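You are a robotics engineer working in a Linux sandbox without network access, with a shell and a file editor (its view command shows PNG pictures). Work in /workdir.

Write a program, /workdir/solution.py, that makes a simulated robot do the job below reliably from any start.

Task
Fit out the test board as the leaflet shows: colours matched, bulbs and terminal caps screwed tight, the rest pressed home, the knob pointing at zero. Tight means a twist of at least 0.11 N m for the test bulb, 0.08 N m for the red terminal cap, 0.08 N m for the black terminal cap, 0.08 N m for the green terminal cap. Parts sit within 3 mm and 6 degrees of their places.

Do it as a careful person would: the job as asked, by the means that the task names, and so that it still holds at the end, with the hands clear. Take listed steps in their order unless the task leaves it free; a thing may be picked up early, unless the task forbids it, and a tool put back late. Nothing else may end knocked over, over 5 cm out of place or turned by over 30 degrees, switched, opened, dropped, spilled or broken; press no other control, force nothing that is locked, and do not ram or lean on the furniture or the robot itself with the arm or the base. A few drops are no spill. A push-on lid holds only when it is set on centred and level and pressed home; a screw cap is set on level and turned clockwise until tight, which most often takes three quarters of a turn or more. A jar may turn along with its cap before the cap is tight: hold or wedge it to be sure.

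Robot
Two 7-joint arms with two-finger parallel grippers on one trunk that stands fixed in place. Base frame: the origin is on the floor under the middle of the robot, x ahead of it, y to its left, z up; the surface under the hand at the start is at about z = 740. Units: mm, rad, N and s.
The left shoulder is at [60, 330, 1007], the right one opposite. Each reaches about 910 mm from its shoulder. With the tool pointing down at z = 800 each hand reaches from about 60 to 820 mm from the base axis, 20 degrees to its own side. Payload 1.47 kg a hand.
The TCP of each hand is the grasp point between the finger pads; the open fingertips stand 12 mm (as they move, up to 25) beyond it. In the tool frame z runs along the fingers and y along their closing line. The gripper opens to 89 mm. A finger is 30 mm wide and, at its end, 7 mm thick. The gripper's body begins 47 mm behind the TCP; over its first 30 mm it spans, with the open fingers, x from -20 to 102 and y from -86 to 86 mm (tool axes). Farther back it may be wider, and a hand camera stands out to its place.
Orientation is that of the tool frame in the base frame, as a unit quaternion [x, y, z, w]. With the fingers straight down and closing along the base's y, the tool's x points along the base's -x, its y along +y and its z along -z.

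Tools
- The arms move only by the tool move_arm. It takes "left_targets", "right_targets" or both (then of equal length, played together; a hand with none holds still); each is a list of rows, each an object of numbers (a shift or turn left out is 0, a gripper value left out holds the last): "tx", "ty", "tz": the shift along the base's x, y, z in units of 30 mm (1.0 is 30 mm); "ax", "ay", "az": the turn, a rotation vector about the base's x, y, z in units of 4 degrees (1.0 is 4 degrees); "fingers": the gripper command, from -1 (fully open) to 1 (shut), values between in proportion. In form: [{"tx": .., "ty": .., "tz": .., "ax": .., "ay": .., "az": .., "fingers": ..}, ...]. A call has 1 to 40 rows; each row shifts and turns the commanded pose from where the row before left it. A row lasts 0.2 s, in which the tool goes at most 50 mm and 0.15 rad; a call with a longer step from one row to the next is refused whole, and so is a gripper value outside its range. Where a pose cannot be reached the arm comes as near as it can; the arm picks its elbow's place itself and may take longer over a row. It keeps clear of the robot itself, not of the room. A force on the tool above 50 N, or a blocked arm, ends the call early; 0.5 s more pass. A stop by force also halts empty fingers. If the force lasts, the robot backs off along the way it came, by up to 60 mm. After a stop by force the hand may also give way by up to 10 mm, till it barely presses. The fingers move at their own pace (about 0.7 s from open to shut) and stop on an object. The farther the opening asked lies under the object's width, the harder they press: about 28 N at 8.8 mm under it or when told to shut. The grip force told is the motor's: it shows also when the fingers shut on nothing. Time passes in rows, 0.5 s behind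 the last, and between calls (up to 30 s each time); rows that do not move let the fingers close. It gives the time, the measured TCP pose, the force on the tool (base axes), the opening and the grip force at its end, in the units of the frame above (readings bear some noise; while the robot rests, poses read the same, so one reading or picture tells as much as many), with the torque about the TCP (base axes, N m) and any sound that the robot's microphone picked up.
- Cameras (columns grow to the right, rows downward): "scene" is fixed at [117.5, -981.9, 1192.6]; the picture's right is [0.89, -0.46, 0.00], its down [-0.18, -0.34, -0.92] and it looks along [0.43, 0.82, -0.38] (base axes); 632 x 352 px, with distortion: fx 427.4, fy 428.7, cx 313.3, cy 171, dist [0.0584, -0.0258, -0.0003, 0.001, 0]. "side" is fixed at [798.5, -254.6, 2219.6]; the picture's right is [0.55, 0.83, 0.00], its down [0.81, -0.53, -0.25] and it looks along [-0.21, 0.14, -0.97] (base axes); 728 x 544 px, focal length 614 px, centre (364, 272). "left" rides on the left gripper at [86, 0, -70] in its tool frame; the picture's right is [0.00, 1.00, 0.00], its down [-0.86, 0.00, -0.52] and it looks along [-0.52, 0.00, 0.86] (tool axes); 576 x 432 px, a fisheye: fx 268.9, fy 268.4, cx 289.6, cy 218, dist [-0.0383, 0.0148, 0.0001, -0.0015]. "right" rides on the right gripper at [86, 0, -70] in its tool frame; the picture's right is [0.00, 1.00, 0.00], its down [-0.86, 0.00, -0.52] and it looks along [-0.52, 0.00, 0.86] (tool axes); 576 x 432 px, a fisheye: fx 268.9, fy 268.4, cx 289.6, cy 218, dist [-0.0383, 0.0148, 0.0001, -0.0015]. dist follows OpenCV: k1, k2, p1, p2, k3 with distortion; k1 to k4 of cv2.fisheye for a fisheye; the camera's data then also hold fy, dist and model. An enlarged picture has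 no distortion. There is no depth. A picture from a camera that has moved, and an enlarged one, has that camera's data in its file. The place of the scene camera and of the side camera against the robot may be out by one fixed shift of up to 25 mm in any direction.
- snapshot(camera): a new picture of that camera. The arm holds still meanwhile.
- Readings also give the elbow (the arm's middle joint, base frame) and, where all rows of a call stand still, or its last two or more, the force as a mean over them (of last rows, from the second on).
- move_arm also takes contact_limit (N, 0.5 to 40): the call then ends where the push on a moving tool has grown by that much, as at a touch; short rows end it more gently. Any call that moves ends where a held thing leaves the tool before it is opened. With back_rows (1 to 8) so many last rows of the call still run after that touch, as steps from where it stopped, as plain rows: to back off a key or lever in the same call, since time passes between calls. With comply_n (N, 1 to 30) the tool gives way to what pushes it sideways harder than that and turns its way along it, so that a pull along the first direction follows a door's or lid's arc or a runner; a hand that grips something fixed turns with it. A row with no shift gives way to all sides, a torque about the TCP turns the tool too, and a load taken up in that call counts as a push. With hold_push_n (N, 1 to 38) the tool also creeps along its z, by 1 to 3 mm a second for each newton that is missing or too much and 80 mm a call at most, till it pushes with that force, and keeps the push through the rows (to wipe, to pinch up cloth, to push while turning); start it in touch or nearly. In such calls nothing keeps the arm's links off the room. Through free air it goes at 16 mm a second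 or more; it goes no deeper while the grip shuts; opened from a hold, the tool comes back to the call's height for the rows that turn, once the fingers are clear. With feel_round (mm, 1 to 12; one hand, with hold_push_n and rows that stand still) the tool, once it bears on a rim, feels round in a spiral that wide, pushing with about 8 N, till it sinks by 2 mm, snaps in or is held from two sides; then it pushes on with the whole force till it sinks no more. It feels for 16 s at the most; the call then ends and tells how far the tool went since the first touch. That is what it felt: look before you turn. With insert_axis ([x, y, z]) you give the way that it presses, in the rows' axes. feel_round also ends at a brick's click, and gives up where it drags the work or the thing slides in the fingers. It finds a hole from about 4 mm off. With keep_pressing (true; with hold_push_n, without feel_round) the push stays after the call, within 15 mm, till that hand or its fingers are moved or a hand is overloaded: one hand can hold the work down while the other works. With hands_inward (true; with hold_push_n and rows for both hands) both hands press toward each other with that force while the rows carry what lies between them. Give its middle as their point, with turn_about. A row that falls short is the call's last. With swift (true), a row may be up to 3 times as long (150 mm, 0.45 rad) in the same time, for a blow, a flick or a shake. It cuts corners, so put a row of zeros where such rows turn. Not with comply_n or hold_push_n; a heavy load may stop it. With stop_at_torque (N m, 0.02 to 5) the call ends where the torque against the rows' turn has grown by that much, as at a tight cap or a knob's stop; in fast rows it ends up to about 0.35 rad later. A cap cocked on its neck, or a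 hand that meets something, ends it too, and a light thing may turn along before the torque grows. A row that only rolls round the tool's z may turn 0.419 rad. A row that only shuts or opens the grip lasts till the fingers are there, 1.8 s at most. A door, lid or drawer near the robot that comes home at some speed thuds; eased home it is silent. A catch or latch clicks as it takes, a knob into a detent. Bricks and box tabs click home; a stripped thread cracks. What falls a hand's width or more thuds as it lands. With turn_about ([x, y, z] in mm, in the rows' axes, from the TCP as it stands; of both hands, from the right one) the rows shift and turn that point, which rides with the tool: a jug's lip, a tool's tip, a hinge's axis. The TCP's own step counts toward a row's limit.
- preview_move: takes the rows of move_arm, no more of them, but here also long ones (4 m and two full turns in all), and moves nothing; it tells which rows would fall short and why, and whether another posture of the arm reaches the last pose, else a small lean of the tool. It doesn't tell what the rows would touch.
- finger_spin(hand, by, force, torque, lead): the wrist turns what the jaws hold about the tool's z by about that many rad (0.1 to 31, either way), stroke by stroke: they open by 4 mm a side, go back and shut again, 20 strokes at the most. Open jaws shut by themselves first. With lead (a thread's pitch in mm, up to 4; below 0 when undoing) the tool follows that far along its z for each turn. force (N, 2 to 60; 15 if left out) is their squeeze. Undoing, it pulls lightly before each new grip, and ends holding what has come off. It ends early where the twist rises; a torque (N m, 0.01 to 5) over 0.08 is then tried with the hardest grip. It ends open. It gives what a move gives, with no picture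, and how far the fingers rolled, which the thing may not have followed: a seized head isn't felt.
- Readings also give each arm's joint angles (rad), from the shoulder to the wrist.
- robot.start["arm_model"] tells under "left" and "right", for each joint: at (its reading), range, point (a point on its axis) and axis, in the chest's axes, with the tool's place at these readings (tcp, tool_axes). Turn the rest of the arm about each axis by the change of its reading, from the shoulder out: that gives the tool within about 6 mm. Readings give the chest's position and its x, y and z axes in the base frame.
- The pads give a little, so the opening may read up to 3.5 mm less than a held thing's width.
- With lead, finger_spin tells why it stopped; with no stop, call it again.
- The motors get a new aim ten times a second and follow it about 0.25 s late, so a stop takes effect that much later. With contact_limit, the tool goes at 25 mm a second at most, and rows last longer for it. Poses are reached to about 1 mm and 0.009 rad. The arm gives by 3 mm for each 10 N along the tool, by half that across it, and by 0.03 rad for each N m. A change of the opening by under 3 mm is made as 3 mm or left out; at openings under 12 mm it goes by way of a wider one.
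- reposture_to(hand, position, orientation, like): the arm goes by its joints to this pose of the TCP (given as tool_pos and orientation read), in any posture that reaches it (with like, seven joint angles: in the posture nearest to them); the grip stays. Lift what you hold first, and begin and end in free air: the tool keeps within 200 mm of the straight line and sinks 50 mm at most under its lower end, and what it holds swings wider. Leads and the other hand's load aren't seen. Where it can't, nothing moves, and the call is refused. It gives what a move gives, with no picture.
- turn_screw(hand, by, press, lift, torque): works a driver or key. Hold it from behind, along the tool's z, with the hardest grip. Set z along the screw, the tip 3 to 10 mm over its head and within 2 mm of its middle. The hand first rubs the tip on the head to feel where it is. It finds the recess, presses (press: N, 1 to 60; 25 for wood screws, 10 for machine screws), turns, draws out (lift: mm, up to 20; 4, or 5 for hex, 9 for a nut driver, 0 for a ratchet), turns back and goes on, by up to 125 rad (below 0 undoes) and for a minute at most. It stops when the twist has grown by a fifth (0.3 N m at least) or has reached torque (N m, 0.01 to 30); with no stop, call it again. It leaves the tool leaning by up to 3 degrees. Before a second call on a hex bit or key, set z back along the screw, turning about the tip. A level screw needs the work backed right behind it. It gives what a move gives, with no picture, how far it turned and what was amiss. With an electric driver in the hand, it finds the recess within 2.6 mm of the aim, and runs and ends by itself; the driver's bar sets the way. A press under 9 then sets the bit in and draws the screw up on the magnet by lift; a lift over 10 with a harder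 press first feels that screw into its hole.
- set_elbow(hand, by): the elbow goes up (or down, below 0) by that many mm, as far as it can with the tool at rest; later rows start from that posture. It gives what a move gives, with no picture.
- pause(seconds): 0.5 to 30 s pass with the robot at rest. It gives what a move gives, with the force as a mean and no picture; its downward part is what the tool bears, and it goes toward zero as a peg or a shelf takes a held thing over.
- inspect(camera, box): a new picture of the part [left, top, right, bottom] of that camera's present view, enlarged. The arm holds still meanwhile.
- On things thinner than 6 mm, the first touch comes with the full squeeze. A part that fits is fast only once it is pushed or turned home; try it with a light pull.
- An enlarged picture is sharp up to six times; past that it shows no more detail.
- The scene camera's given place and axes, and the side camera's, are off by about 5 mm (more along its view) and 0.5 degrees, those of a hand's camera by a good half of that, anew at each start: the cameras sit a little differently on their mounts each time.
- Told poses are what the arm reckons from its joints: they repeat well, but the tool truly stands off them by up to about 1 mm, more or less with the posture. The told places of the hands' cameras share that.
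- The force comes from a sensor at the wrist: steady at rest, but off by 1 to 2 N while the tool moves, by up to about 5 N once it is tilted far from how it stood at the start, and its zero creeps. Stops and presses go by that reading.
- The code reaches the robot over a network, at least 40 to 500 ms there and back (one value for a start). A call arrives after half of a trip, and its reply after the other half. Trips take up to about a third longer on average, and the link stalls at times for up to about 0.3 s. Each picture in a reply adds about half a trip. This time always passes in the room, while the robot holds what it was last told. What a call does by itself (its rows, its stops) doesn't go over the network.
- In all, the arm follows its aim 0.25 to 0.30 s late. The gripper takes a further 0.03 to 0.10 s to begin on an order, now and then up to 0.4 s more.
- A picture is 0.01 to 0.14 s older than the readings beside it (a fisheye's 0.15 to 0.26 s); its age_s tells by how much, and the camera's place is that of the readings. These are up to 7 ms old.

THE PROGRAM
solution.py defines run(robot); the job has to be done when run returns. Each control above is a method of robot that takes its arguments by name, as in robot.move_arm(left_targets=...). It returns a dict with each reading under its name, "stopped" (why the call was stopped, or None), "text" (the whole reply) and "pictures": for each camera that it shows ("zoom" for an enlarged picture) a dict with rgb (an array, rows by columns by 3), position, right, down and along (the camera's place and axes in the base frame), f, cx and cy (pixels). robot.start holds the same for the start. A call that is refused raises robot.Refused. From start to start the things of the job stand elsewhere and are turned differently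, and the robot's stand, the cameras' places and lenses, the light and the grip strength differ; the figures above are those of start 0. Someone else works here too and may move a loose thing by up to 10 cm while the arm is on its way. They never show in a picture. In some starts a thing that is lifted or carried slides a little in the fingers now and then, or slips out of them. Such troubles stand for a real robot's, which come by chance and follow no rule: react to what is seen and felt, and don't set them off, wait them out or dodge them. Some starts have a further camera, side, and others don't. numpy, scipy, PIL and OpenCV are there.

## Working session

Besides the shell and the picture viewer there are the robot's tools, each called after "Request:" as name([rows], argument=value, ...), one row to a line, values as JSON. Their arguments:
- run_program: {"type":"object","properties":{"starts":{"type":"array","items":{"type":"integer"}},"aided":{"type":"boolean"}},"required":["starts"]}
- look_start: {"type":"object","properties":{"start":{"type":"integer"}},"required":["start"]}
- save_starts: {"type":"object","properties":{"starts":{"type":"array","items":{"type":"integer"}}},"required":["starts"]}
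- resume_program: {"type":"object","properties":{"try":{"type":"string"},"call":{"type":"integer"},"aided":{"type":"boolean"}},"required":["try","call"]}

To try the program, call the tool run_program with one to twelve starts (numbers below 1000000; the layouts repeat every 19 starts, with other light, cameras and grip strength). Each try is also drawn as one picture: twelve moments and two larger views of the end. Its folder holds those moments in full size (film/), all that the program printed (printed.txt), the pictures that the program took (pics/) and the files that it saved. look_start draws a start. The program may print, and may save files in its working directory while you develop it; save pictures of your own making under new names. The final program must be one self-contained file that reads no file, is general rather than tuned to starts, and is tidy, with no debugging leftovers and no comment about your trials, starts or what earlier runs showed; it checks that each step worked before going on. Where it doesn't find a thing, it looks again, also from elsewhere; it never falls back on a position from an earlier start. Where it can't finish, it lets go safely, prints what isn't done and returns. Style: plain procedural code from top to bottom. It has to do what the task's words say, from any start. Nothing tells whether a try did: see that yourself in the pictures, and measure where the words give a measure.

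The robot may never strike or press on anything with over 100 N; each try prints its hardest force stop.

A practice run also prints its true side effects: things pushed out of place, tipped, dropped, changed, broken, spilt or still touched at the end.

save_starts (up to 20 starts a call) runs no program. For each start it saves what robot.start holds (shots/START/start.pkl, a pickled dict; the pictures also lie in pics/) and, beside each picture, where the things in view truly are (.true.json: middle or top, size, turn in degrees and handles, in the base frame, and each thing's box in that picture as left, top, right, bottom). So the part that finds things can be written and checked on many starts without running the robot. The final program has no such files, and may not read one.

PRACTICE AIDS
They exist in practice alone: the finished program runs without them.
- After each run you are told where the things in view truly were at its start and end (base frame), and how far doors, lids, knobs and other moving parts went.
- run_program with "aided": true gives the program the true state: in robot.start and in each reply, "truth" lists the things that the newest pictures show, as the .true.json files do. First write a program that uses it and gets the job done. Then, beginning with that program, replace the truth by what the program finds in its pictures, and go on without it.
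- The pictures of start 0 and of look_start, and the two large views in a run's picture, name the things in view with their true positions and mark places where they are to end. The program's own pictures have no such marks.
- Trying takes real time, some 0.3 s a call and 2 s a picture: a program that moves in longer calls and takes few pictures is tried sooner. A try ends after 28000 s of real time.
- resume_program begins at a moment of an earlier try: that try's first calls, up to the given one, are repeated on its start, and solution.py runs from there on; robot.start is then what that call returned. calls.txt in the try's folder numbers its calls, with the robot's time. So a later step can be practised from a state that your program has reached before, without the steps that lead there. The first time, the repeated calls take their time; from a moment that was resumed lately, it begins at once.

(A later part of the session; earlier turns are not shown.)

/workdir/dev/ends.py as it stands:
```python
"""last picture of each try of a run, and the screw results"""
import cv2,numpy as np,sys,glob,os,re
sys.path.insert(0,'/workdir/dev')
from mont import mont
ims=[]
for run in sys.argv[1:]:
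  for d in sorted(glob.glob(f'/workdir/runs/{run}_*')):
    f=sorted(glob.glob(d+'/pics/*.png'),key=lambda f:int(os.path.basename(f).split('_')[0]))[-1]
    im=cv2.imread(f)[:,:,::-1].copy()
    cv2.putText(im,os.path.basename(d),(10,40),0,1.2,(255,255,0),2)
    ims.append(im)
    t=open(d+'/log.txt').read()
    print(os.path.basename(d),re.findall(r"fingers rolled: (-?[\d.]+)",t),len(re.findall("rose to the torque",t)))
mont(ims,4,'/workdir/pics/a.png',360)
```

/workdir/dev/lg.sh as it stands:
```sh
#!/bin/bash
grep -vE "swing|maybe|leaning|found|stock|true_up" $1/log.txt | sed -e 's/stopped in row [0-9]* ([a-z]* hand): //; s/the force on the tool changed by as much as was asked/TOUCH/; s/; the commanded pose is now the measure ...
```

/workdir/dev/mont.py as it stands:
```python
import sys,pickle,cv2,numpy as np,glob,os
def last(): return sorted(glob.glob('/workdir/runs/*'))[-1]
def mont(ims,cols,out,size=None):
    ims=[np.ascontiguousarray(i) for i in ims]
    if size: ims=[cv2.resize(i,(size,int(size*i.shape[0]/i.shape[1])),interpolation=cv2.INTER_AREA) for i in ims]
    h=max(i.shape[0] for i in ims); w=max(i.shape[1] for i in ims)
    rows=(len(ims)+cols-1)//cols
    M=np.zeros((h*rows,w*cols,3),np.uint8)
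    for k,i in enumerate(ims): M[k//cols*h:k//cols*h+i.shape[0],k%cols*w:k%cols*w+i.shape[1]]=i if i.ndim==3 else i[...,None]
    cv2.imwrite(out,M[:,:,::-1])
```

```bash
cd /workdir && cp -r dev/src dev/src_040 && OMP_NUM_THREADS=1 python3 dev/ends.py 040; for s in 204 223 242 261; do echo == $s; bash dev/lg.sh runs/040_start$s | grep -vE "pins|bore|examine" | grep -B6 -A3 -E "SETBACK|force on the tool (is|was|above|rose)|50 N" | cut -c1-190; done
```

```text
040_start204 ['18.5', '0.017', '18.5', '0.175', '17.942', '18.466', '17.942'] 5
040_start223 ['18.5', '0.175', '17.785', '18.5', '0.175', '18.5', '0.017', '17.977', '0.698'] 5
040_start242 ['18.5', '0.017', '17.802', '18.5', '0.192', '18.5', '18.326', '0.192'] 5
040_start261 ['18.5', '0.017', '17.82', '18.151', '0.367', '18.5', '18.151', '0.367'] 5
== 204
[100 200] rocked [662.4 311.1 812. ] [ 3.1 0.7 -20.5] [537.6 286. 785.5] [ 4.8 0.1 32.7]
[107 220] rocked [660. 312.7 807.1] [ -0.6 1.9 -18.9] [532.2 287.5 784. ] [-2.2 -0.8 32.6]
[114 240] rocked [660.8 311.8 808.7] [ 2.6 1.6 -16.4] [535.5 285.8 783.6] [ 2. -1.3 31.6]
[121 259] rocked [660.2 312.1 810.4] [ -2.4 1.9 -13.5] [534. 286.2 783.6] [ 0.2 -1.8 31.8]
[128 278] rocked [662.8 313.9 816.1] [ 0.1 3.1 -6.7] [534.8 286.9 783.5] [ 1.9 -0.1 31.3]
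[135 298] rocked [662.2 311. 817.7] [0.1 0. 0. ] [532.8 288.6 783.6] [ 1.4 1.9 30.8]
[150 323] SETBACK the black capacitor has to be taken otherwise 
[202 392] table 294.00 996.00 -656.00 546.00 leaflet [ 734.95 -184. 764.46 250. ] racks [array([519.99, 306. , 309.13, 212.16]), array([ 701.02, -335.14, 104.03, 141.11])]
[202 392] PICK fuse right carry [ 561.53 -314.31 751.63] cost 21.07 z [ 0.04 0.09 -0.99] w 54.00 72.00
[205 401] hover fuse fit 1.01 1.39 moved [-1.04 1.47 0.1 ] [ 0.1 -0.04 0.15]
--
[342 634] sits 12.01 (np.float64(0.8954814527882389), np.float64(0.4773292664178058))
[345 700] > finger_spin right {'by': 22, 'force': 15, 'torque': 0.15, 'lead': 3.6} [598.7 85.7 846.6] F [-0.3, -0.6, 0.9] w 64.50 fingers rolled: 18.5 | strokes: 7
[346 721] > finger_spin right {'by': 22, 'force': 15, 'torque': 0.15, 'lead': 3.6} [599. 85.8 846.8] F [-0.2, -0.6, 0.8] w 64.50 fingers rolled: 0.017 | strokes: 2 | stopped: the twist at th
[349 730] right {cl4} [599.4 86.1 877.9] F [-0.3, -0.7, 1.6] w 0.00 TOUCH
[349 730] touch at 0.35 []
[352 732] seated bulb 1.19 [ 0.1 -0.06 1.56] [ 0.14 0.11 -0.39]
[352 732] SETBACK the bulb cannot be reached 
[421 827] table 296.00 996.00 -656.00 546.00 leaflet [ 735.34 -184. 763.32 234. ] racks [array([520.29, 305.84, 309.29, 212.34]), array([ 701.52, -333.67, 102.33, 137.08])]
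[421 827] PICK bulb left carry [794.27 252.33 759.4 ] cost 54.17 z [ 0.23 -0.16 -0.96] w 74.57 88.57
[423 836] hover bulb fit 1.12 0.74 moved [-0.91 0.8 -0.39] [-0.01 0.58 -5.73]
== 223
[463 1017] sink 3.57 [-0.54 0.51 11.93] F [-1.1 -0.7 15.6] []
[464 1018] eased [-0.04 1.01 12.03] F [0.9 0.7 0.1] []
[465 1035] right {push10, feel2} [530.1 36.9 845.1] F [-1.3, 0.2, 8.2] w 26.80 went: [-0.2, -0.2, -0.4]
[465 1035] felt [-0.14 0.81 9.13] []
[466 1035] grip yellow capacitor right 1 fit 1.01 foot moved [-0.08 0. 1.53] turned [ 0. -0.15 0. ] 
[466 1035] sits 9.14 (np.float64(1.2178311966257138), np.float64(1.2680894944048684))
[468 1038] SETBACK the yellow capacitor did not go in 
[472 1043] grip yellow capacitor right 2 fit 1.10 foot moved [0.36 0.39 2.48] turned [-0.29 0.78 2.43] SLID
[472 1043] SET yellow capacitor right [530.45 37.39 785.55] cost 0.21
[475 1049] grip yellow capacitor right 1 fit 1.06 foot moved [-0.09 0. -0.28] turned [-0. -0.08 0. ] 
--
[918 1910] seated black terminal cap 0.83 [ 0.23 -0.14 0.5 ] [ 0.48 -0.56 -0.21]
[918 1910] PICK green terminal cap right axial [ 501.73 -523.57 749.18] cost 0.08 z [-0. 0. -1.] w 18.77 36.77
[921 1914] hover green terminal cap fit 1.04 1.34 moved [ 1.05 0.89 -0.09] [-0.21 -0.34 -0.92]
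[922 1920] right {cl5} [ 502.5 -522.3 770.4] F [0.0, -0.2, 0.6] w 37.20 
[924 1923] SET green terminal cap right [ 450.48 -214.62 781.45] cost 0.13
[925 1925] > reposture_to right {} [ 470. -250.9 855.1] F [-0.9, 1.6, 1.1] w 0.00 stopped (right hand): the held thing left the tool
[925 1925] SETBACK the right hand was stopped on its way 
[925 1925] SETBACK the green terminal cap slipped out of the fingers 
[932 1932] PICK green terminal cap right side [ 549.85 -303.26 749.2 ] cost 8.02 z [-0. 0. -1.] w 18.69 36.69
[935 1937] hover green terminal cap fit 1.47 1.35 moved [-0.47 -0.5 -0.37] [0.29 0.48 0.1 ]
[936 1942] right {cl5} [ 564.7 -312.1 767.9] F [0.0, -0.9, 0.4] w 36.80 
== 242
[481 1087] left {cl4} [531.3 92.8 856.8] F [0.1, -0.2, -0.4] w 0.00 TOUCH
[481 1087] touch at 0.28 ['snap']
[484 1090] seated black capacitor 0.79 [0.06 0.46 1.13] [-0.03 -0.02 -0.31]
[484 1090] PICK yellow capacitor left side [ 381.38 -159.22 753.75] cost 23.51 z [ 0. 0. -1.] w 27.00 32.00
[488 1099] hover yellow capacitor fit 1.05 1.18 moved [ 0.27 -0.45 0.03] [1.25 3.6 0. ]
[489 1104] left {cl5} [ 378.1 -170.7 769.4] F [-0.1, -0.4, -0.8] w 31.90 
[492 1108] SETBACK the yellow capacitor could not be picked up 
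[499 1116] PICK yellow capacitor left carry [ 385.6 -107.22 753.37] cost 27.58 z [ 0. 0. -1.] w 59.00 77.00
[502 1123] hover yellow capacitor fit 1.05 1.46 moved [0.04 0.01 0.22] [ 0.01 -2.19 -0.34]
[503 1128] left {cl5} [ 385.3 -107.1 766.9] F [-0.3, 0.2, -0.6] w 76.30 
--
[597 1275] touch at 4.08 []
[598 1276] sink 4.00 [-0.6 0. 8.08] F [ 0.4 -0.1 5. ] []
[599 1278] sink 4.00 [-0.1 0.2 8.08] F [-0.5 0.2 10. ] []
[600 1279] sink 4.00 [0.1 0.5 8.28] F [-0.5 0.5 14.9] []
[601 1280] sink 4.00 [0.3 0.4 8.18] F [-0.8 1.8 20.5] []
[602 1281] sink 4.00 [-0.2 0.6 8.08] F [-1.2 1.9 25.3] []
[603 1282] left {} [529.6 -18.2 862.8] F [-0.6, -0.2, -0.5] w 0.00 heard: snap | the force on the tool passed its limit at 50 N (the readings are from after the stop)
[606 1285] seated blue capacitor 0.97 [ 0.38 -0.75 1.37] [-0.42 -0.01 0.01]
[606 1285] PICK red capacitor right side [358.37 79.09 755.94] cost 7.78 z [ 0. -0. -1.] w 32.00 50.00
[609 1293] hover red capacitor fit 1.22 1.41 moved [-0.31 0.57 0.59] [ 2.24 -0.62 0.08]
--
[651 1361] left {} [530.6 -74.6 866.7] F [0.3, -0.3, 22.7] w 0.00 heard: snap
[651 1361] sink 4.00 [-0.5 0.3 4.18] F [ 1. 0. 22.7] ['snap']
[652 1362] eased [-1. 0.6 4.38] F [0.5 0.4 0.7] ['snap']
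[655 1366] seated red capacitor 0.93 [ 0.34 -0.29 1.42] [-0.6 -0.19 0.03]
[655 1366] PICK link right side [333.69 245.94 745.42] cost 9.09 z [ 0. -0. -1.] w 29.00 47.00
[660 1376] hover link fit 1.38 1.60 moved [-1.79 -0.06 -0.14] [-0.17 -0.3 -0.2 ]
[660 1376] SETBACK the link has to be taken otherwise 
[660 1376] PICK link left side [680.47 175.06 745.81] cost 9.17 z [-0. -0. -1.] w 29.00 47.00
[665 1388] hover link fit 1.39 1.49 moved [ 0.04 -1.43 0.03] [0.01 0.02 0.15]
[666 1392] left {cl5} [676.6 184.5 766.8] F [-0.3, -0.2, -0.6] w 47.30 
== 261
[493 1212] right {cl4} [531.7 37.2 860.1] F [0.8, -0.1, 0.2] w 0.00 TOUCH
[493 1212] touch at -0.87 ['snap']
[496 1215] seated yellow capacitor 1.11 [-0.17 0.43 1.3 ] [0.06 0.15 0.14]
[496 1215] PICK blue capacitor right side [416.27 162.02 755.13] cost 10.53 z [ 0.01 0. -1. ] w 30.00 42.00
[500 1221] hover blue capacitor fit 1.20 1.46 moved [-1.72 -0.73 0.25] [-2.12 -0.55 -0.35]
[501 1227] right {cl5} [423.8 166.7 771.5] F [0.8, -0.3, -0.6] w 42.20 
[504 1232] SETBACK the blue capacitor could not be picked up 
[511 1241] PICK blue capacitor right side [341.44 179.46 755.12] cost 7.68 z [-0.01 0. -1. ] w 30.00 48.00
[514 1250] hover blue capacitor fit 1.21 1.50 moved [-0.41 -0.3 0.16] [-1.93 0.62 -0.2 ]
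[515 1255] right {cl5} [351.8 176.9 771.3] F [0.6, -0.4, -0.5] w 48.30 
```

View /workdir/pics/a.png

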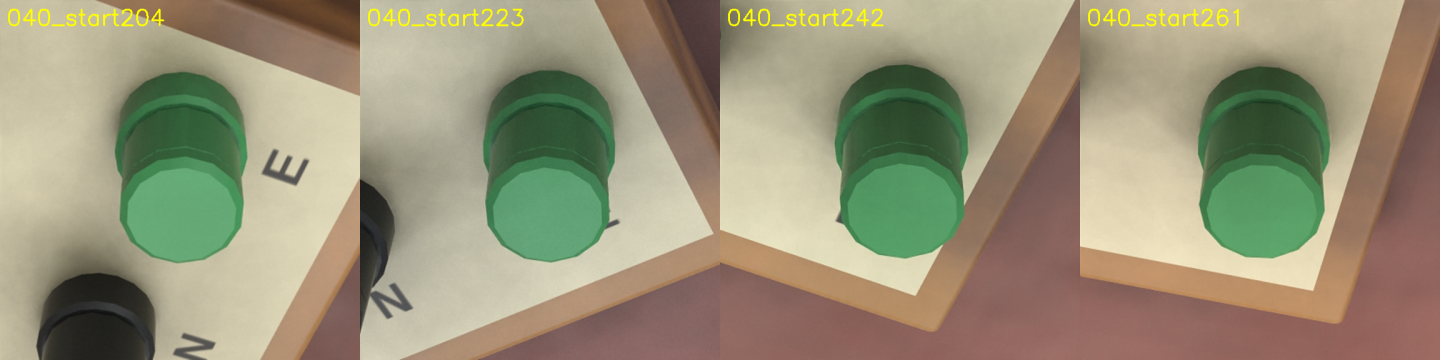

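```bash
cd /workdir && python3 dev/build.py final && grep -v '#DBG' dev/src/a_base.py dev/src/c_motion.py -h
```

```text
2295 lines
"""Fits out the test board: fuses, bulbs, capacitors, links, knob, lenses, terminal caps.

The hand cameras survey the table and are trued up on the holes of the board. A part that stands
upright is taken from above. A part that lies is picked up by one hand and passed to the other,
which takes it along its axis. What is out of reach for that is first laid down somewhere better.
Lengths are in mm, poses are 4 x 4 matrices in the base frame.
"""
import re
from contextlib import suppress
from functools import lru_cache
from itertools import islice, product
from types import SimpleNamespace

import cv2
import numpy as np
from scipy.optimize import least_squares, linear_sum_assignment
from scipy.spatial import ConvexHull
from scipy.spatial.distance import cdist
from scipy.spatial.transform import Rotation

HANDS = ("left", "right")
OTHER = {"left": "right", "right": "left"}
SIDE = {"left": 1, "right": -1}
X, Y, Z = np.eye(3)
OPEN = 89.0

world = SimpleNamespace()  # the robot, its last readings and all that is known of the table


class Setback(Exception):
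    """A step did not work out; its part has to be looked for and tried again."""


# ---------------------------------------------------------------- poses

def unit(v):
    v = np.asarray(v, float)
    return v / np.maximum(np.linalg.norm(v, axis=-1, keepdims=True), 1e-9)


def heading(degrees):
    return np.array([np.cos(np.radians(degrees)), np.sin(np.radians(degrees)), 0.0])


def pose(rotation=np.eye(3), position=(0, 0, 0)):
    result = np.eye(4)
    result[:3, :3], result[:3, 3] = rotation, position
    return result


def shift(vector):
    return pose(position=vector)


def turn(axis, degrees):
    return pose(Rotation.from_rotvec(np.radians(degrees) * np.asarray(axis, float)).as_matrix())


def frame(x, z, position=(0, 0, 0)):
    """The pose with this z axis whose x axis is nearest to the given one."""
    z = unit(z)
    y = unit(np.cross(z, x))
    return pose(np.column_stack([np.cross(y, z), y, z]), position)


def inverse(a):
    return pose(a[:3, :3].T, -a[:3, :3].T @ a[:3, 3])


def apply(a, points):
    return np.asarray(points, float) @ a[:3, :3].T + a[:3, 3]


def twist(a, b):
    """The rotation vector that turns pose a into pose b."""
    return Rotation.from_matrix(b[:3, :3] @ a[:3, :3].T).as_rotvec()


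def apart(a, b):
    """Distance in mm and angle in degrees between two poses."""
    return np.linalg.norm(a[:3, 3] - b[:3, 3]), np.degrees(np.linalg.norm(twist(a, b)))


def close(a, b, distance, degrees):
    return bool(np.less(apart(a, b), (distance, degrees)).all())


# ---------------------------------------------------------------- the arms

SHOULDER = {"left": np.array([60.0, 330, 1007]), "right": np.array([60.0, -330, 1007])}
UPPER_ARM = np.array([52.5, 0, 293])
FOREARM = np.array([-77.5, 0, 342.5])
WRIST = np.array([-76.0, 0, 247])
JOINT_RANGE = np.array([[-2.95, 2.95], [-1.92, 1.95], [-2.95, 2.95], [0.2, 2.9],
                        [-2.95, 2.95], [-1.55, 3.0], [-2.95, 2.95]])
FLANGE_TO_TOOL = np.diag([-1.0, -1, 1])


def rotations(axis, angles):
    angles = np.asarray(angles, float)
    result = np.zeros(angles.shape + (3, 3))
    i, j = (axis + 1) % 3, (axis + 2) % 3
    result[..., axis, axis] = 1
    result[..., i, i] = result[..., j, j] = np.cos(angles)
    result[..., j, i], result[..., i, j] = np.sin(angles), -np.sin(angles)
    return result


def elbow_and_wrist(hand, q):
    sign = -SIDE[hand]
    upper = rotations(2, sign * q[..., 0]) @ rotations(1, q[..., 1]) @ rotations(2, sign * q[..., 2])
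    elbow = SHOULDER[hand] + upper @ UPPER_ARM
    return elbow, elbow + upper @ rotations(1, q[..., 3]) @ FOREARM


def tool_at(hand, q):
    links = [rotations(1, angle) if k % 2 else rotations(2, -SIDE[hand] * angle) for k, angle in enumerate(q)]
    link6 = np.linalg.multi_dot(links[:6])
    return pose(link6 @ links[6] @ FLANGE_TO_TOOL, elbow_and_wrist(hand, q)[1] + link6 @ WRIST)


def wrap(angle):
    return (angle + np.pi) % (2 * np.pi) - np.pi


def postures(hand, goal):
    """All joint angles that reach a tool pose, sampled along the last joint."""
    sign = -SIDE[hand]
    q7 = np.arange(-2.8, 2.8, 0.025)
    link6 = goal[:3, :3] @ FLANGE_TO_TOOL @ rotations(2, -sign * q7)
    reach = goal[:3, 3] - link6 @ WRIST - SHOULDER[hand]
    upper, fore = np.linalg.norm(UPPER_ARM), np.linalg.norm(FOREARM)
    cosine = ((reach ** 2).sum(1) - upper ** 2 - fore ** 2) / (2 * upper * fore)
    q4 = np.arccos(np.clip(cosine, -1, 1)) + np.arctan2(*UPPER_ARM[::2]) - np.arctan2(*FOREARM[::2])
    in4 = rotations(1, -q4) @ UPPER_ARM + FOREARM
    in6 = np.einsum("nji,nj->ni", link6, reach)
    sine = -in6[:, 1] / in4[:, 0]
    possible = (np.abs(cosine) < 0.98) & (np.abs(sine) < 1)
    q7, q4, in4, in6, sine, link6 = (a[possible] for a in (q7, q4, in4, in6, sine, link6))
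    found = []
    for q5 in (np.arcsin(sine), wrap(np.pi - np.arcsin(sine))):
        q6 = wrap(np.arctan2(in4[:, 0] * np.cos(q5), in4[:, 2]) - np.arctan2(in6[:, 0], in6[:, 2]))
        link3 = link6 @ rotations(1, -q6) @ rotations(2, -q5) @ rotations(1, -q4)
        for way in (1, -1):
            q1 = np.arctan2(way * link3[:, 1, 2], way * link3[:, 0, 2])
            q2 = way * np.arccos(np.clip(link3[:, 2, 2], -1, 1))
            q3 = np.arctan2(way * link3[:, 2, 1], -way * link3[:, 2, 0])
            found.append(np.column_stack([sign * q1, q2, sign * q3, q4, sign * q5, q6, q7]))
    q = np.vstack(found)
    return q[((q > JOINT_RANGE[:, 0]) & (q < JOINT_RANGE[:, 1])).all(1)]


def strain(q):
    """How awkward a posture is: twisted links, a wound-up or straight wrist, a stretched arm."""
    return (0.6 * q[..., 2] ** 2 + 0.3 * q[..., 4] ** 2 + 4 * np.maximum(np.abs(q[..., 6]) - 2.3, 0) ** 2
            + 3 * np.maximum(0.9 - q[..., 3], 0) ** 2)


def posture(hand, goal, near=None):
    """The easiest joint angles, with the elbow up, that reach a tool pose; None if there are none."""
    if np.linalg.norm(apply(goal, -WRIST[2] * Z) - SHOULDER[hand]) > 725:
        return None
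    q = postures(hand, goal)
    if near is not None:
        q = q[np.abs(q[:, 6] - near[6]) < 1.5]
    if not len(q):
        return None
    cost = strain(q) - elbow_and_wrist(hand, q)[0][:, 2] / 150
    return q[cost.argmin()] if strain(q[cost.argmin()]) < 2.2 else None


# ---------------------------------------------------------------- keeping clear of things

CELL = 2.0
MAP_CORNER = np.array([0.0, -900])
MAP_SHAPE = (620, 900)
ROOMY = 12  # clearance for travelling
ARM_RADIUS = 70


def cells(points):
    index = ((np.asarray(points)[..., :2] - MAP_CORNER) / CELL).round().astype(int)
    return np.clip(index[..., 0], 0, MAP_SHAPE[0] - 1), np.clip(index[..., 1], 0, MAP_SHAPE[1] - 1)


def redraw(without=()):
    """Renews the map of heights from the fixtures and from the parts that are not in a hand."""
    heights = world.fixtures.copy()
    for part in world.parts:
        if part.pose is not None and not any(part is other for other in without):
            points = apply(part.pose, part.kind.points)
            np.maximum.at(heights, cells(points), points[:, 2])
    world.heights = {0: heights}


def heights(margin):
    """The map of heights with every thing grown by a margin; fingers may graze the bare table."""
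    if margin not in world.heights:
        size = 2 * int(margin / CELL) + 1
        kernel = cv2.getStructuringElement(cv2.MORPH_ELLIPSE if margin <= ROOMY else cv2.MORPH_RECT, (size, size))
        grown = cv2.dilate(world.heights[0], kernel)
        world.heights[margin] = grown + margin * ((grown > world.table + 0.5) | (margin >= ROOMY))
    return world.heights[margin]


def free(points, margin):
    return (points[:, 2] > heights(margin)[cells(points)]).all()


def outline(hand, width=None):
    """Points of a hand and of what it holds, in the tool frame."""
    points = hand_points(round(max(opening(hand), 0) if width is None else width))
    part = world.held[hand]
    return points if part is None else np.vstack([points, apply(part.grip[hand], part.kind.points[::4])])


def arm_points(hand, place, q):
    """Points along the middle of an arm, from its foot to its flange."""
    joints = [SHOULDER[hand] - 260 * Z, SHOULDER[hand], *elbow_and_wrist(hand, q), apply(place, -190 * Z)]
    return np.vstack([np.linspace(a, b, 6) for a, b in zip(joints, joints[1:])])


def fits(hand, place, q, points, margin):
    """Whether hand and arm keep off the table's things and off the arm's own foot."""
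    arm, hand_in_base = arm_points(hand, place, q), apply(place, points)
    return (free(hand_in_base, margin) and free(arm[12:], ARM_RADIUS)
            and cdist(hand_in_base[::12], arm[:12]).min() > ARM_RADIUS + 25)


def gap_between_arms(first, second):
    """Each of the two is given as the points of its hand and the points along its arm."""
    return min(cdist(first[0], second[0]).min(), cdist(first[0], second[1]).min() - ARM_RADIUS,
               cdist(first[1], second[0]).min() - ARM_RADIUS, cdist(first[1], second[1]).min() - 2 * ARM_RADIUS)


def limb(hand, place, q, points):
    return apply(place, points[::12]), arm_points(hand, place, q)


# ---------------------------------------------------------------- moving

def call(name, **arguments):
    try:
        reply = getattr(world.robot, name)(**arguments)
    except world.robot.Refused as refusal:
        raise Setback(f"{name} was refused: {refusal}") from None
    if "left_tool_pos" in reply:
        world.readings = reply
    for line in re.findall(r"heard:(.*)", reply["text"]):
        world.sounds += re.findall(r"[a-z]+", line)
    return reply


def tool(hand):
    return pose(Rotation.from_quat(world.readings[hand + "_orientation"]).as_matrix(),
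                world.readings[hand + "_tool_pos"])


def joints(hand):
    return np.array(world.readings[hand + "_joint angles"])


def opening(hand):
    return world.readings[hand + "_width"]


def finger_command(width):
    return float(np.clip(1 - 2 * width / OPEN, -1, 1))


def set_fingers(hand, width):
    call("move_arm", **{hand + "_targets": [{"fingers": finger_command(width)}]})
    return opening(hand)


def between(start, goal, step):
    """Poses on the straight way to a goal, no more than a step or a row's turn apart."""
    distance, angle = apart(start, goal)
    swing = twist(start, goal)
    return [pose(Rotation.from_rotvec(t * swing).as_matrix() @ start[:3, :3], (1 - t) * start[:3, 3] + t * goal[:3, 3])
            for t in np.linspace(0, 1, int(max(distance / step, angle / 7)) + 2)[1:]]


def follow(hand, way, **options):
    """Moves through the poses and lets the arm settle. Returns why it was stopped, or None."""
    rows = [dict(zip(("tx", "ty", "tz", "ax", "ay", "az"),
                     np.r_[(b[:3, 3] - a[:3, 3]) / 30, np.degrees(twist(a, b)) / 4].tolist()))
            for a, b in zip([tool(hand)] + way, way)] + [{}, {}]
    for first in range(0, len(rows), 40):
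        stopped = call("move_arm", **{hand + "_targets": rows[first:first + 40]}, **options)["stopped"]
        if stopped:
            return stopped
    return None


def straight(hand, goal, step=30.0):
    return follow(hand, between(tool(hand), goal, step))


def approach(hand, goal, along, limit=5, slowly=5):
    """Goes to a pose along a direction, the last millimetres slowly, and stops at a touch.

    Returns how far short of the pose it is.
    """
    distance = (goal - tool(hand))[:3, 3] @ along
    lined_up, near = (shift(-back * along) @ goal for back in (max(distance - 15, slowly), slowly))
    way = between(tool(hand), lined_up, 5) + between(lined_up, near, 5) + between(near, goal, 1.3)
    follow(hand, way, contact_limit=limit)
    return (goal - tool(hand))[:3, 3] @ along


def swing(hand, goal, q):
    """Moves by the joints to a pose, in parts if the arm finds no way at once. Returns why it stopped, or None."""
    for parts in (1, 4, 9):
        stops = [(tool_at(hand, stop), stop) for stop in np.linspace(joints(hand), q, parts + 1)[1:-1]]
        with suppress(Setback):
            for place, like in stops + [(goal, q)]:
                stopped = call("reposture_to", hand=hand, position=place[:3, 3].tolist(), like=like.tolist(),
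                               orientation=Rotation.from_matrix(place[:3, :3]).as_quat().tolist())["stopped"]
                if stopped:
                    return stopped
            return None
    return "no way was found"


def passable(hand, way, margin):
    """Whether a hand can pass through these poses and postures while the other holds still.

    With no margin given, only the other arm is in question, as on the way straight up.
    """
    points, other = outline(hand), OTHER[hand]
    still = limb(other, tool(other), joints(other), outline(other))
    least_gap = min(35, gap_between_arms(limb(hand, tool(hand), joints(hand), points), still) - 3)
    return (all(margin is None or fits(hand, place, q, points, margin) for place, q in way)
            and all(gap_between_arms(limb(hand, place, q, points), still) > least_gap for place, q in way))


def can_slide(hand, start, goal, margin):
    """Whether the straight way is clear; start and goal are a pose and its posture each."""
    way = between(start[0], goal[0], 15)
    return passable(hand, list(zip(way, np.linspace(start[1], goal[1], len(way) + 1)[1:])), margin)


def can_swing(hand, start, goal):
    """Whether the even move of all joints is clear, and keeps so near the line that the arm will take it."""
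    count = int((np.abs(goal[1] - start[1]) * [700, 700, 700, 600, 300, 300, 130]).max() / 20) + 3
    way = [(tool_at(hand, q), q) for q in np.linspace(start[1], goal[1], count)]
    track = np.array([place[:3, 3] for place, _ in way])
    return (np.linalg.norm(track - np.linspace(track[0], track[-1], count), axis=1).max() < 160
            and track[:, 2].min() > track[[0, -1], 2].min() - 30 and passable(hand, way, ROOMY))


def raised(hand, stop, level):
    """A pose and its posture lifted to a level, and drawn toward the shoulder if the arm needs that."""
    place, q = stop
    inward = unit((SHOULDER[hand] - place[:3, 3]) * [1, 1, 0])
    for back in (0, 30, 70, 120) if level > place[2, 3] + 5 else ():
        lifted = shift((level - place[2, 3]) * Z + back * inward) @ place
        lifted_q = posture(hand, lifted, q)
        if lifted_q is not None:
            return lifted, lifted_q
    return stop


def detours(hand, start, goal):
    """Yields lists of stops between two others: none, one midway on the line or by the joints, one by the shoulder."""
    yield []
    q = (start[1] + goal[1]) / 2
    on_line = pose(tool_at(hand, q)[:3, :3], (start[0][:3, 3] + goal[0][:3, 3]) / 2)
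    for place, near in ((on_line, q), (beside_shoulder(hand, 35), None), (beside_shoulder(hand, 0), None)):
        if posture(hand, place, near) is not None:
            yield [(place, posture(hand, place, near))]
    yield [(tool_at(hand, q), q)]


def next_leg(hand, goal):
    """The first leg of a clear way to a goal: the pose, and the posture if it is to go by the joints.

    Short ways go straight. Others go up, across by the joints, perhaps by way of a further stop, and down.
    """
    here, ideal = (tool(hand), joints(hand)), posture(hand, tool(hand), joints(hand))
    end = goal, posture(hand, goal, here[1])
    short = (end[1] is not None and apart(here[0], goal)[1] < 30 and np.linalg.norm((goal - here[0])[:2, 3]) < 260
             and can_slide(hand, here, end, ROOMY if np.linalg.norm((goal - here[0])[:2, 3]) > 40 else 2))
    if short and (ideal is None or np.abs(ideal - here[1]).max() < 0.7 or not free(apply(here[0], outline(hand)), 40)):
        return goal, None
    end = goal, posture(hand, goal)
    ways = []
    for rise in (0, 150, 200, 250, 300) if end[1] is not None else ():
        up, over = (raised(hand, stop, world.table + rise) for stop in (here, end))
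        ways += [(number, rise, up, stops + [over]) for number, stops in enumerate(detours(hand, up, over))]
    for _, _, up, stops in sorted(ways, key=lambda way: way[:2]):
        if (all(can_swing(hand, a, b) for a, b in zip([up] + stops, stops))
                and can_slide(hand, stops[-1], end, 2) and can_slide(hand, here, up, None)):
            return stops[0] if up is here else (up[0], None)
    return (goal, None) if short else None


def way_out(hand):
    """A straight leg toward its own side for a hand that is hemmed in, or None."""
    here = tool(hand), joints(hand)
    for aside, rise, back in product((150, 60, 0), (40, 0), (0, 60)):
        goal = shift([-back, SIDE[hand] * aside, rise]) @ here[0]
        q = posture(hand, goal, here[1])
        if aside + rise + back and q is not None and can_slide(hand, here, (goal, q), 2):
            return goal, None
    return None


def clear_leg(hand, goal):
    """The next leg toward a goal. Where there is none, the hands first go back to where they rest."""
    if goal is REST[hand]:
        return next_leg(hand, goal) or way_out(hand)
    leg = next_leg(hand, goal)
    for idle in (OTHER[hand], hand, OTHER[hand]):
        if leg is None and (idle == hand or world.held[idle] is None) and not resting(idle):
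            with suppress(Setback):
                rest(idle)
            leg = next_leg(hand, goal)
    return leg


def travel(hand, goal, width=None):
    """Takes a hand through free air to a goal."""
    if width is not None and abs(opening(hand) - width) > 2:
        set_fingers(hand, width)
    misses = 0
    for _ in range(8):
        leg = clear_leg(hand, goal)
        if leg is None:
            raise Setback("there is no clear way for the " + hand + " hand")
        if straight(hand, leg[0]) if leg[1] is None else swing(hand, *leg):
            raise Setback("the " + hand + " hand was stopped on its way")
        if close(tool(hand), goal, 3, 1.5):
            return
        misses += not close(tool(hand), leg[0], 3, 1.5)
        if misses > 1:
            break
    raise Setback("the " + hand + " hand did not get there")


def beside_shoulder(hand, bearing):
    outward = heading(SIDE[hand] * bearing)
    return frame(outward, -Z, SHOULDER[hand] + 370 * outward)


REST = {hand: beside_shoulder(hand, 35) for hand in HANDS}
RESTING_LIMB = {hand: limb(hand, REST[hand], posture(hand, REST[hand]), hand_points(round(OPEN))) for hand in HANDS}


def resting(hand):
    return apart(tool(hand), REST[hand])[0] < 20


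def rest(hand):
    if not resting(hand):
        travel(hand, REST[hand])
```

```bash
cd /workdir && grep -v '#DBG' dev/src/d_views.py dev/src/e_scene.py -h
```

```text
# ---------------------------------------------------------------- pictures

def camera_pose(picture):
    return frame(picture["right"], picture["along"], picture["position"])


def photo(hand, target, radius):
    """An enlarged picture from a hand's camera of what lies within a radius round a point."""
    lens = world.robot.start["pictures"][hand]
    x, y, z = apply(inverse(tool(hand) @ world.mount[hand] @ world.mount_error[hand]), target)
    off_axis = np.arctan2(np.hypot(x, y), z)
    middle = [lens["cx"], lens["cy"]] + lens["f"] * off_axis * (1 + lens["dist"][0] * off_axis ** 2) * unit([x, y])
    half = np.clip(lens["f"] * np.arctan2(radius, np.linalg.norm([x, y, z])), 40, 150)
    middle = np.clip(middle, half, np.array(lens["rgb"].shape[1::-1]) - half)
    picture = call("inspect", camera=hand, box=[int(v) for v in np.r_[middle - half, middle + half]])["pictures"]["zoom"]
    view = SimpleNamespace(hand=hand, rgb=picture["rgb"], f=picture["f"], told=camera_pose(picture),
                           centre=np.array([picture["cx"], picture["cy"]]),
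                           hands={h: (tool(h), max(round(opening(h)), 0)) for h in HANDS})
    return view


def eye(view):
    return view.told @ world.mount_error[view.hand]


def project(view, points):
    local = apply(inverse(eye(view)), points)
    return view.f * local[..., :2] / np.maximum(local[..., 2:], 1.0) + view.centre


def onto_level(view, pixels, level):
    """Where the rays of pixels meet a level plane."""
    camera, flat = eye(view), (np.asarray(pixels, float) - view.centre) / view.f
    rays = np.concatenate([flat, np.ones(flat.shape[:-1] + (1,))], -1) @ camera[:3, :3].T
    return camera[:3, 3] + rays * (level - camera[2, 3]) / rays[..., 2:]


def viewpoint(hand, target, direction, distance, outward, pitch):
    """The tool pose whose camera looks at a target along a direction, pitched off the tool's z."""
    place = frame(outward, direction) @ turn(Y, pitch)
    return shift(target - distance * unit(direction) - apply(place, world.mount[hand][:3, 3])) @ place


def look(target, radius, distance, direction=-Z, hands=HANDS, yaw=0):
    """Moves a camera to look at a point, as nearly along the direction as it can, and takes a picture."""
    choices = []
    for hand, tilt, side, spin, pitch in product(hands, (0, 14, 28, 42), range(0, 360, 45), (0, -50, 50), (14, 26, 2)):
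        if tilt or not side:
            along = -Z * np.cos(np.radians(tilt)) + heading(side) * np.sin(np.radians(tilt))
            outward = apply(turn(Z, yaw + spin), target - SHOULDER[hand]) * [1, 1, 0]
            cost = (np.degrees(np.arccos(np.clip(along @ unit(direction), -1, 1))) + abs(spin) / 4 + abs(pitch - 14) / 4
                    + np.linalg.norm(target - tool(hand)[:3, 3]) / 100)
            choices.append((cost, hand, along, outward, pitch))
    tried = 0
    for _, hand, along, outward, pitch in sorted(choices, key=lambda choice: choice[0]):
        place = viewpoint(hand, target, along, distance, outward, pitch)
        q = posture(hand, place)
        if q is not None and fits(hand, place, q, outline(hand, OPEN), ROOMY) and tried < 4:
            tried += 1
            with suppress(Setback):
                travel(hand, place, OPEN)
                return photo(hand, target, radius)
    return None


def survey():
    """Pictures of the whole table from above, each place from two sides; each survey from other spots."""
    views, aside = [], 45 * heading(135 * world.surveys) * bool(world.surveys)
    world.surveys += 1
    for hand in HANDS:
        rest(OTHER[hand])
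        for column, y in enumerate((80, 240, 400, 560)):
            for x in (320, 550, 780)[::1 if column % 2 == 0 else -1]:
                views.append(look(aside + [x, SIDE[hand] * y, world.table], 180, 370, hands=[hand]))
    return [view for view in views if view is not None]


def begin(robot):
    """What is known before anything has been looked at: whatever stands far off may be tall."""
    world.robot, world.readings, world.sounds = robot, robot.start, []
    world.steps, world.parts, world.held = list(STEPS), [], dict.fromkeys(HANDS)
    world.to_look_at, world.failed_grasps, world.not_done = [], [], []
    world.surveys, world.survey_due = 0, False
    world.mount = {h: inverse(tool(h)) @ camera_pose(robot.start["pictures"][h]) for h in HANDS}
    world.mount_error = {h: np.eye(4) for h in HANDS}
    world.cast = dict.fromkeys(HANDS, (0.0, 0.0))
    world.table = 740.0
    x = MAP_CORNER[0] + CELL * np.arange(MAP_SHAPE[0])
    profile = np.interp(x, [560, 720, 860, 862], [100, 280, 280, 900])
    world.fixtures = np.tile(world.table + profile[:, None], (1, MAP_SHAPE[1])).astype(np.float32)
    redraw()


# ---------------------------------------------------------------- colours

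# Bounds of log(red / green), log(green / blue) and log brightness.
COLOURS = {"table": ((0.2, 0.56), (-0.05, 0.23), (0, 9)),
           "cream": ((-0.06, 0.12), (0.09, 0.3), (4.7, 9)),
           "wood": ((0.06, 0.42), (0.24, 0.7), (0, 9)),
           "black": ((-0.16, 0.19), (-0.16, 0.19), (0, 4.9)),
           "white": ((-0.15, 0.18), (-0.15, 0.18), (4.55, 9)),
           "metal": ((-0.16, 0.2), (-0.16, 0.19), (0, 9)),
           "brass": ((-0.05, 0.55), (0.24, 2), (0, 9)),
           "red": ((0.56, 3), (-0.1, 0.42), (0, 9)),
           "orange": ((0.12, 1.2), (0.4, 3), (0, 9)),
           "yellow": ((-0.15, 0.24), (0.43, 3), (0, 9)),
           "green": ((-3, -0.22), (0.15, 2), (0, 9)),
           "blue": ((-2, -0.1), (-2, -0.12), (0, 9))}
TABLE_TONE = (0.37, 0.09)


def tones(view, rgb):
    red, green, blue = np.moveaxis(np.log(rgb[..., :3] + np.float32(4)), -1, 0)
    cast = world.cast[view.hand]
    return np.stack([red - green - cast[0], green - blue - cast[1], (red + green + blue) / 3], -1)


def likeness(tone, colour):
    """From 1, well within the colour's bounds, to -1, well outside them."""
    low, high = np.float32(COLOURS[colour]).T
    inside = np.minimum(tone - low, high - tone) / np.float32([0.05, 0.05, 0.15])
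    return np.clip(np.minimum(np.minimum(inside[..., 0], inside[..., 1]), inside[..., 2]), -1, 1)


def balance_colours(views):
    """Measures each camera's colour cast on the table top."""
    for hand in HANDS:
        world.cast[hand] = (0.0, 0.0)
        tone = np.vstack([tones(v, v.rgb[::8, ::8]).reshape(-1, 3) for v in views if v.hand == hand])
        world.cast[hand] = (np.median(tone[likeness(tone, "table") > 0, :2], axis=0) - TABLE_TONE).tolist()


def overhead(view, image, corner, shape, step, level):
    """A view's image laid onto a level grid whose rows run along x; NaN where it shows nothing."""
    lens = np.array([[view.f, 0, view.centre[0]], [0, view.f, view.centre[1]], [0, 0, 1]])
    grid = np.array([[0, step, corner[0]], [step, 0, corner[1]], [0, 0, level], [0, 0, 1]])
    return cv2.warpPerspective(np.float32(image), lens @ inverse(eye(view))[:3] @ grid, shape[::-1],
                               flags=cv2.INTER_LINEAR | cv2.WARP_INVERSE_MAP, borderValue=(np.nan,) * 4)


def mosaic(views, images, level, combine=np.add):
    """The views' images over the whole map: their mean, or their least or greatest; -1 where none shows."""
    total, count = np.zeros(MAP_SHAPE, np.float32), np.zeros(MAP_SHAPE, np.float32)
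    for view, image in zip(views, images):
        layer = overhead(view, image, MAP_CORNER, MAP_SHAPE, CELL, level)
        shown = np.isfinite(layer)
        total = np.where(shown, np.where(count > 0, combine(total, layer), layer), total)
        count += shown
    return np.where(count > 0, total / (np.maximum(count, 1) if combine is np.add else 1), -1)


def colour_mosaic(views, colour, level, combine=np.add):
    return mosaic(views, (likeness(tones(v, v.rgb), colour) for v in views), level, combine)


def patches(mask, least_area):
    """The connected patches of a map, largest first, each as its points' x and y."""
    count, labels, stats, _ = cv2.connectedComponentsWithStats(np.uint8(mask))
    return [np.float32(MAP_CORNER + CELL * np.argwhere(labels == k))
            for k in sorted(range(1, count), key=lambda k: -stats[k, 4]) if stats[k, 4] * CELL ** 2 >= least_area]


def paint(image, points, value):
    """Fills the convex hull of points given as column and row."""
    hull = cv2.convexHull(np.int32(np.clip(points, -8000, 8000) * 16))
    return cv2.fillConvexPoly(image, hull, value, shift=4)


def footprint(points):
    return paint(np.zeros(MAP_SHAPE, np.uint8), (points[:, 1::-1] - MAP_CORNER[::-1]) / CELL, 1) > 0


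def opened(mask, size):
    return cv2.morphologyEx(np.uint8(mask), cv2.MORPH_OPEN, np.ones((size, size))) > 0


# ---------------------------------------------------------------- the board and the cameras

def find_board(views):
    """Roughly: where a cream rectangle of the board's size fits best."""
    cream = np.float32(colour_mosaic(views, "cream", world.table + BOARD_HEIGHT))
    best = -np.inf
    for yaw in range(-20, 21, 2):
        pattern = np.zeros((200, 240), np.float32)
        for grow, value in ((14, -1), (0, 1)):
            corners = apply(turn(Z, yaw), box((-108 - grow, 108 + grow), (-178 - grow, 178 + grow), (0,)))
            paint(pattern, corners[:, 1::-1] / CELL + [120, 100], value)
        score = cv2.matchTemplate(cream, pattern, cv2.TM_CCORR)
        if score.max() > best:
            best, spot = score.max(), np.unravel_index(score.argmax(), score.shape)
            middle = MAP_CORNER + CELL * np.add(spot, [100, 120])
            world.board = shift([*middle, world.table + BOARD_HEIGHT]) @ turn(Z, yaw)


def peak(score):
    """Where a map is highest, to a fraction of a cell."""
    i, j = np.add(np.unravel_index(score[1:-1, 1:-1].argmax(), np.subtract(score.shape, 2)), 1)
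    return [i, j] + np.clip([(a - c) / (2 * min(a + c - 2 * b, -1e-9))
                             for a, b, c in (score[i - 1:i + 2, j], score[i, j - 1:j + 2])], -1, 1)


def find_holes(view, reach):
    """The board's empty holes in a view, as their numbers and pixels."""
    step, places, scores = 0.25, apply(world.board, HOLES), {}
    pattern = -np.float32(np.clip(2.2 - step * np.hypot(*np.mgrid[-18:19, -18:19]), 0, 0.4))
    count = int(reach / step)
    grey = view.rgb.mean(2)
    for number, place in enumerate(places):
        patch = overhead(view, grey, place[:2] - step * (count + 18), (2 * count + 37,) * 2, step, place[2])
        if np.isfinite(patch).all():
            scores[number] = cv2.matchTemplate(patch, pattern, cv2.TM_CCOEFF_NORMED)
    if len(scores) < 8:
        return [], []
    near = np.hypot(*(np.moveaxis(np.indices((2 * count + 1,) * 2), 0, -1) - peak(sum(scores.values()))).T).T < 8
    numbers = [n for n, score in scores.items() if score[near].max() > 0.6]
    spots = [places[n] + [*(step * (peak(np.where(near, scores[n], -1)) - count)), 0] for n in numbers]
    return numbers, project(view, np.reshape(spots, (-1, 3)))


def small_move(change):
    """The pose for three shifts in mm and a rotation vector in degrees."""
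    return pose(Rotation.from_rotvec(np.radians(change[3:])).as_matrix(), change[:3])


def true_up(views):
    """Fits the board's pose and the cameras' mounting errors to the holes; the arms may stand a little off."""
    rough, values = world.board, np.zeros(16)
    for reach in (10, 4):
        seen = [(view, *find_holes(view, reach)) for view in views]
        seen = [sight for sight in seen if len(sight[1]) >= 8]
        if min(sum(sight[0].hand == hand for sight in seen) for hand in HANDS) < 2:
            return False

        def misfit(values):
            world.board = rough @ small_move(np.r_[values[:3], 0, 0, values[3]])
            world.mount_error = {"left": small_move(values[4:10]), "right": small_move(values[10:16])}
            pixels = [(project(view, apply(world.board, HOLES[numbers]) + off) - spots).ravel() / 0.4
                      for (view, numbers, spots), off in zip(seen, values[16:].reshape(-1, 3))]
            return np.concatenate(pixels + [values[16:] / 0.4, values[2:3] / 0.7,
                                            values[4:16] / np.tile([3, 3, 3, 0.4, 0.4, 0.4], 2)])

        fit = least_squares(misfit, np.r_[values[:16], np.zeros(3 * len(seen))], loss="soft_l1", max_nfev=30)
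        values, error = fit.x, np.median(np.abs(misfit(fit.x)))
    world.table = world.board[2, 3] - BOARD_HEIGHT
    return error < 1.5


# ---------------------------------------------------------------- the other fixtures

RACK_HEIGHT = 16.0
LEAFLET_HEIGHT = 275.0
LEAFLET_SLOPE = 2.2


def prism(corners, low, high):
    return np.array([(x, y, z) for x, y in corners for z in (low, high)])


def find_leaflet(views, on_table):
    """The ends of the leaflet's foot: the straight near edge of the large white patch, left end last."""
    white = colour_mosaic(views, "white", world.table, np.maximum) > 0
    bare = colour_mosaic(views, "table", world.table, np.maximum) > 0
    x = MAP_CORNER[0] + CELL * np.arange(MAP_SHAPE[0])[:, None]
    found = patches(opened(white & ~bare & on_table & (x > world.board[0, 3] + 120), 5), 15000)
    if not found:
        return None
    front = np.array([(found[0][found[0][:, 1] == y, 0].min(), y) for y in np.unique(found[0][:, 1])])
    lines = [np.polyfit(*front[[k, k + 40]].T[::-1], 1) for k in range(0, len(front) - 40, 3)]
    on_line = max((np.abs(np.polyval(line, front[:, 1]) - front[:, 0]) < 3 for line in lines), key=np.sum)
    line = np.polyfit(*front[on_line].T[::-1], 1)
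    return np.array([[np.polyval(line, y), y, world.table] for y in front[on_line, 1][[0, -1]]])


def map_fixtures(views):
    """Finds the table's edges, the racks and the leaflet, and draws them and the board into the map of heights."""
    table = patches(opened(colour_mosaic(views, "table", world.table) > 0.3, 5), 3000)
    (near, right), (far, left) = np.percentile(np.vstack(table), [0.02, 99.98], axis=0)
    world.table_top = box((near, far), (right, left), (world.table,))
    on_table = footprint(world.table_top)
    world.clutter = [(colour, apply(world.board, body)) for colour, body in BOARD_BODIES]
    rim = footprint(apply(world.board, box((-121, 121), (-191, 191), (0,))))
    wood = ~opened(colour_mosaic(views, "wood", world.table + RACK_HEIGHT - 1) < 0.4, 5)
    world.racks = []
    ground = np.moveaxis(np.indices(MAP_SHAPE), 0, -1) * CELL + MAP_CORNER
    fixtures = np.where(ground[..., 0] > far - 10, world.table + 900, world.table)
    foot = find_leaflet(views, on_table)
    if foot is not None:
        along, width = unit(foot[1] - foot[0]), np.linalg.norm(foot[1] - foot[0])
        leaflet = frame(np.cross(along, Z), Z, foot[0])
        back, across = np.moveaxis((ground - foot[0, :2]) @ leaflet[:2, :2], -1, 0)
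        covered = (back > -2) & (across > -4) & (across < width + 4)
        rise = np.clip(LEAFLET_SLOPE * (back + 4), 0, LEAFLET_HEIGHT)
        fixtures = np.maximum(fixtures, world.table + covered * rise)
        sheet = [(-2, 0), (LEAFLET_HEIGHT / LEAFLET_SLOPE, LEAFLET_HEIGHT), (230, LEAFLET_HEIGHT), (230, 0)]
        world.clutter.append(("white", apply(leaflet, [(x, y, z) for x, z in sheet for y in (-4, width + 4)])))
        wood &= ~covered
    for patch in patches(opened(wood & on_table & ~rim, 15), 4000):
        world.racks.append(prism(cv2.boxPoints(cv2.minAreaRect(patch)), world.table, world.table + RACK_HEIGHT))
    for body in [apply(world.board, body) for _, body in BOARD_BODIES] + world.racks:
        fixtures = np.maximum(fixtures, footprint(body) * body[:, 2].max())
    world.fixtures = np.float32(fixtures)
    redraw()


def get_bearings():
    """Surveys the table, finds the board, trues up the cameras on it and maps the fixtures. Gives the views."""
    views = survey()
    balance_colours(views)
    find_board(views)
    map_fixtures(views)
    close_ups = []
    for distance in (200, 250):
        holes = apply(world.board, HOLES.mean(0))
        for hand in HANDS[::-1]:
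            outward = unit((holes - SHOULDER[hand]) * [1, 1, 0])
            for yaw, lean in ((-110, 0 * Z), (-40, 0.5 * np.cross(outward, Z)), (0, 0.5 * outward), (110, 0 * Z)):
                close_ups.append(look(holes, 105, distance, lean - Z, [hand], yaw))
            rest(hand)
        if true_up(views + [view for view in close_ups if view is not None]):
            map_fixtures(views)
            return views
    raise Setback("the board was not found")
```

```bash
cd /workdir && cat > dev/lint.py <<'E'
import ast,re,builtins,collections
src=open('/workdir/solution.py').read(); tree=ast.parse(src)
loads=collections.Counter(n.id for n in ast.walk(tree) if isinstance(n,ast.Name) and isinstance(n.ctx,ast.Load))
top=[]
for n in tree.body:
    if isinstance(n,(ast.FunctionDef,ast.ClassDef)): top.append(n.name)
    elif isinstance(n,ast.Assign):
        for t in n.targets: top+= [m.id for m in ast.walk(t) if isinstance(m,ast.Name)]
    elif isinstance(n,(ast.Import,ast.ImportFrom)): top+=[(a.asname or a.name) for a in n.names]
print('unused top:',[t for t in top if not loads[t]])
print('twice:',[t for t,c in collections.Counter(top).items() if c>1])
for f in [n for n in tree.body if isinstance(n,ast.FunctionDef)]:
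    st={m.id for m in ast.walk(f) if isinstance(m,ast.Name) and isinstance(m.ctx,ast.Store)}|{a.arg for a in ast.walk(f) if isinstance(a,ast.arg)}|{m.name for m in ast.walk(f) if isinstance(m,(ast.FunctionDef,ast.ExceptHandler)) and m.name and m is not f}
    ld={m.id for m in ast.walk(f) if isinstance(m,ast.Name) and isinstance(m.ctx,ast.Load)}
    if st-ld-{'_'}: print('unused in',f.name,st-ld-{'_'})
    und=ld-st-set(top)-set(dir(builtins))
    if und: print('UNDEFINED in',f.name,und)
    sh=st&set(top)
    if sh: print('shadows in',f.name,sh)
attrs_s={n.attr for n in ast.walk(tree) if isinstance(n,ast.Attribute) and isinstance(n.ctx,ast.Store)}|{k.arg for n in ast.walk(tree) if isinstance(n,ast.Call) and getattr(n.func,'id','')=='SimpleNamespace' for k in n.keywords}
attrs_l={n.attr for n in ast.walk(tree) if isinstance(n,ast.Attribute) and isinstance(n.ctx,ast.Load)}
print('attrs never read:',attrs_s-attrs_l)
L=src.split('\n'); print(len(L),'lines; longest',max(map(len,L)),'over 120:',sum(len(l)>120 for l in L))
for i,l in enumerate(L,1):
    if re.search(r'DBG|\blog\(|event\(|truth|open\(|pickle|trial(?!s\b)|start \d|layout|traceback',l): print(i,l[:150])
E
python3 dev/lint.py
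```

```text
unused top: ['onto_level', 'run']
twice: []
shadows in redraw {'heights'}
shadows in arm_points {'joints'}
shadows in between {'swing'}
shadows in photo {'middle'}
shadows in find_board {'middle'}
shadows in visible_edges {'facing'}
shadows in footholds {'heights'}
attrs never read: set()
2296 lines; longest 131 over 120: 20
727 # Bounds of log(red / green), log(green / blue) and log brightness.
744     red, green, blue = np.moveaxis(np.log(rgb[..., :3] + np.float32(4)), -1, 0)
```

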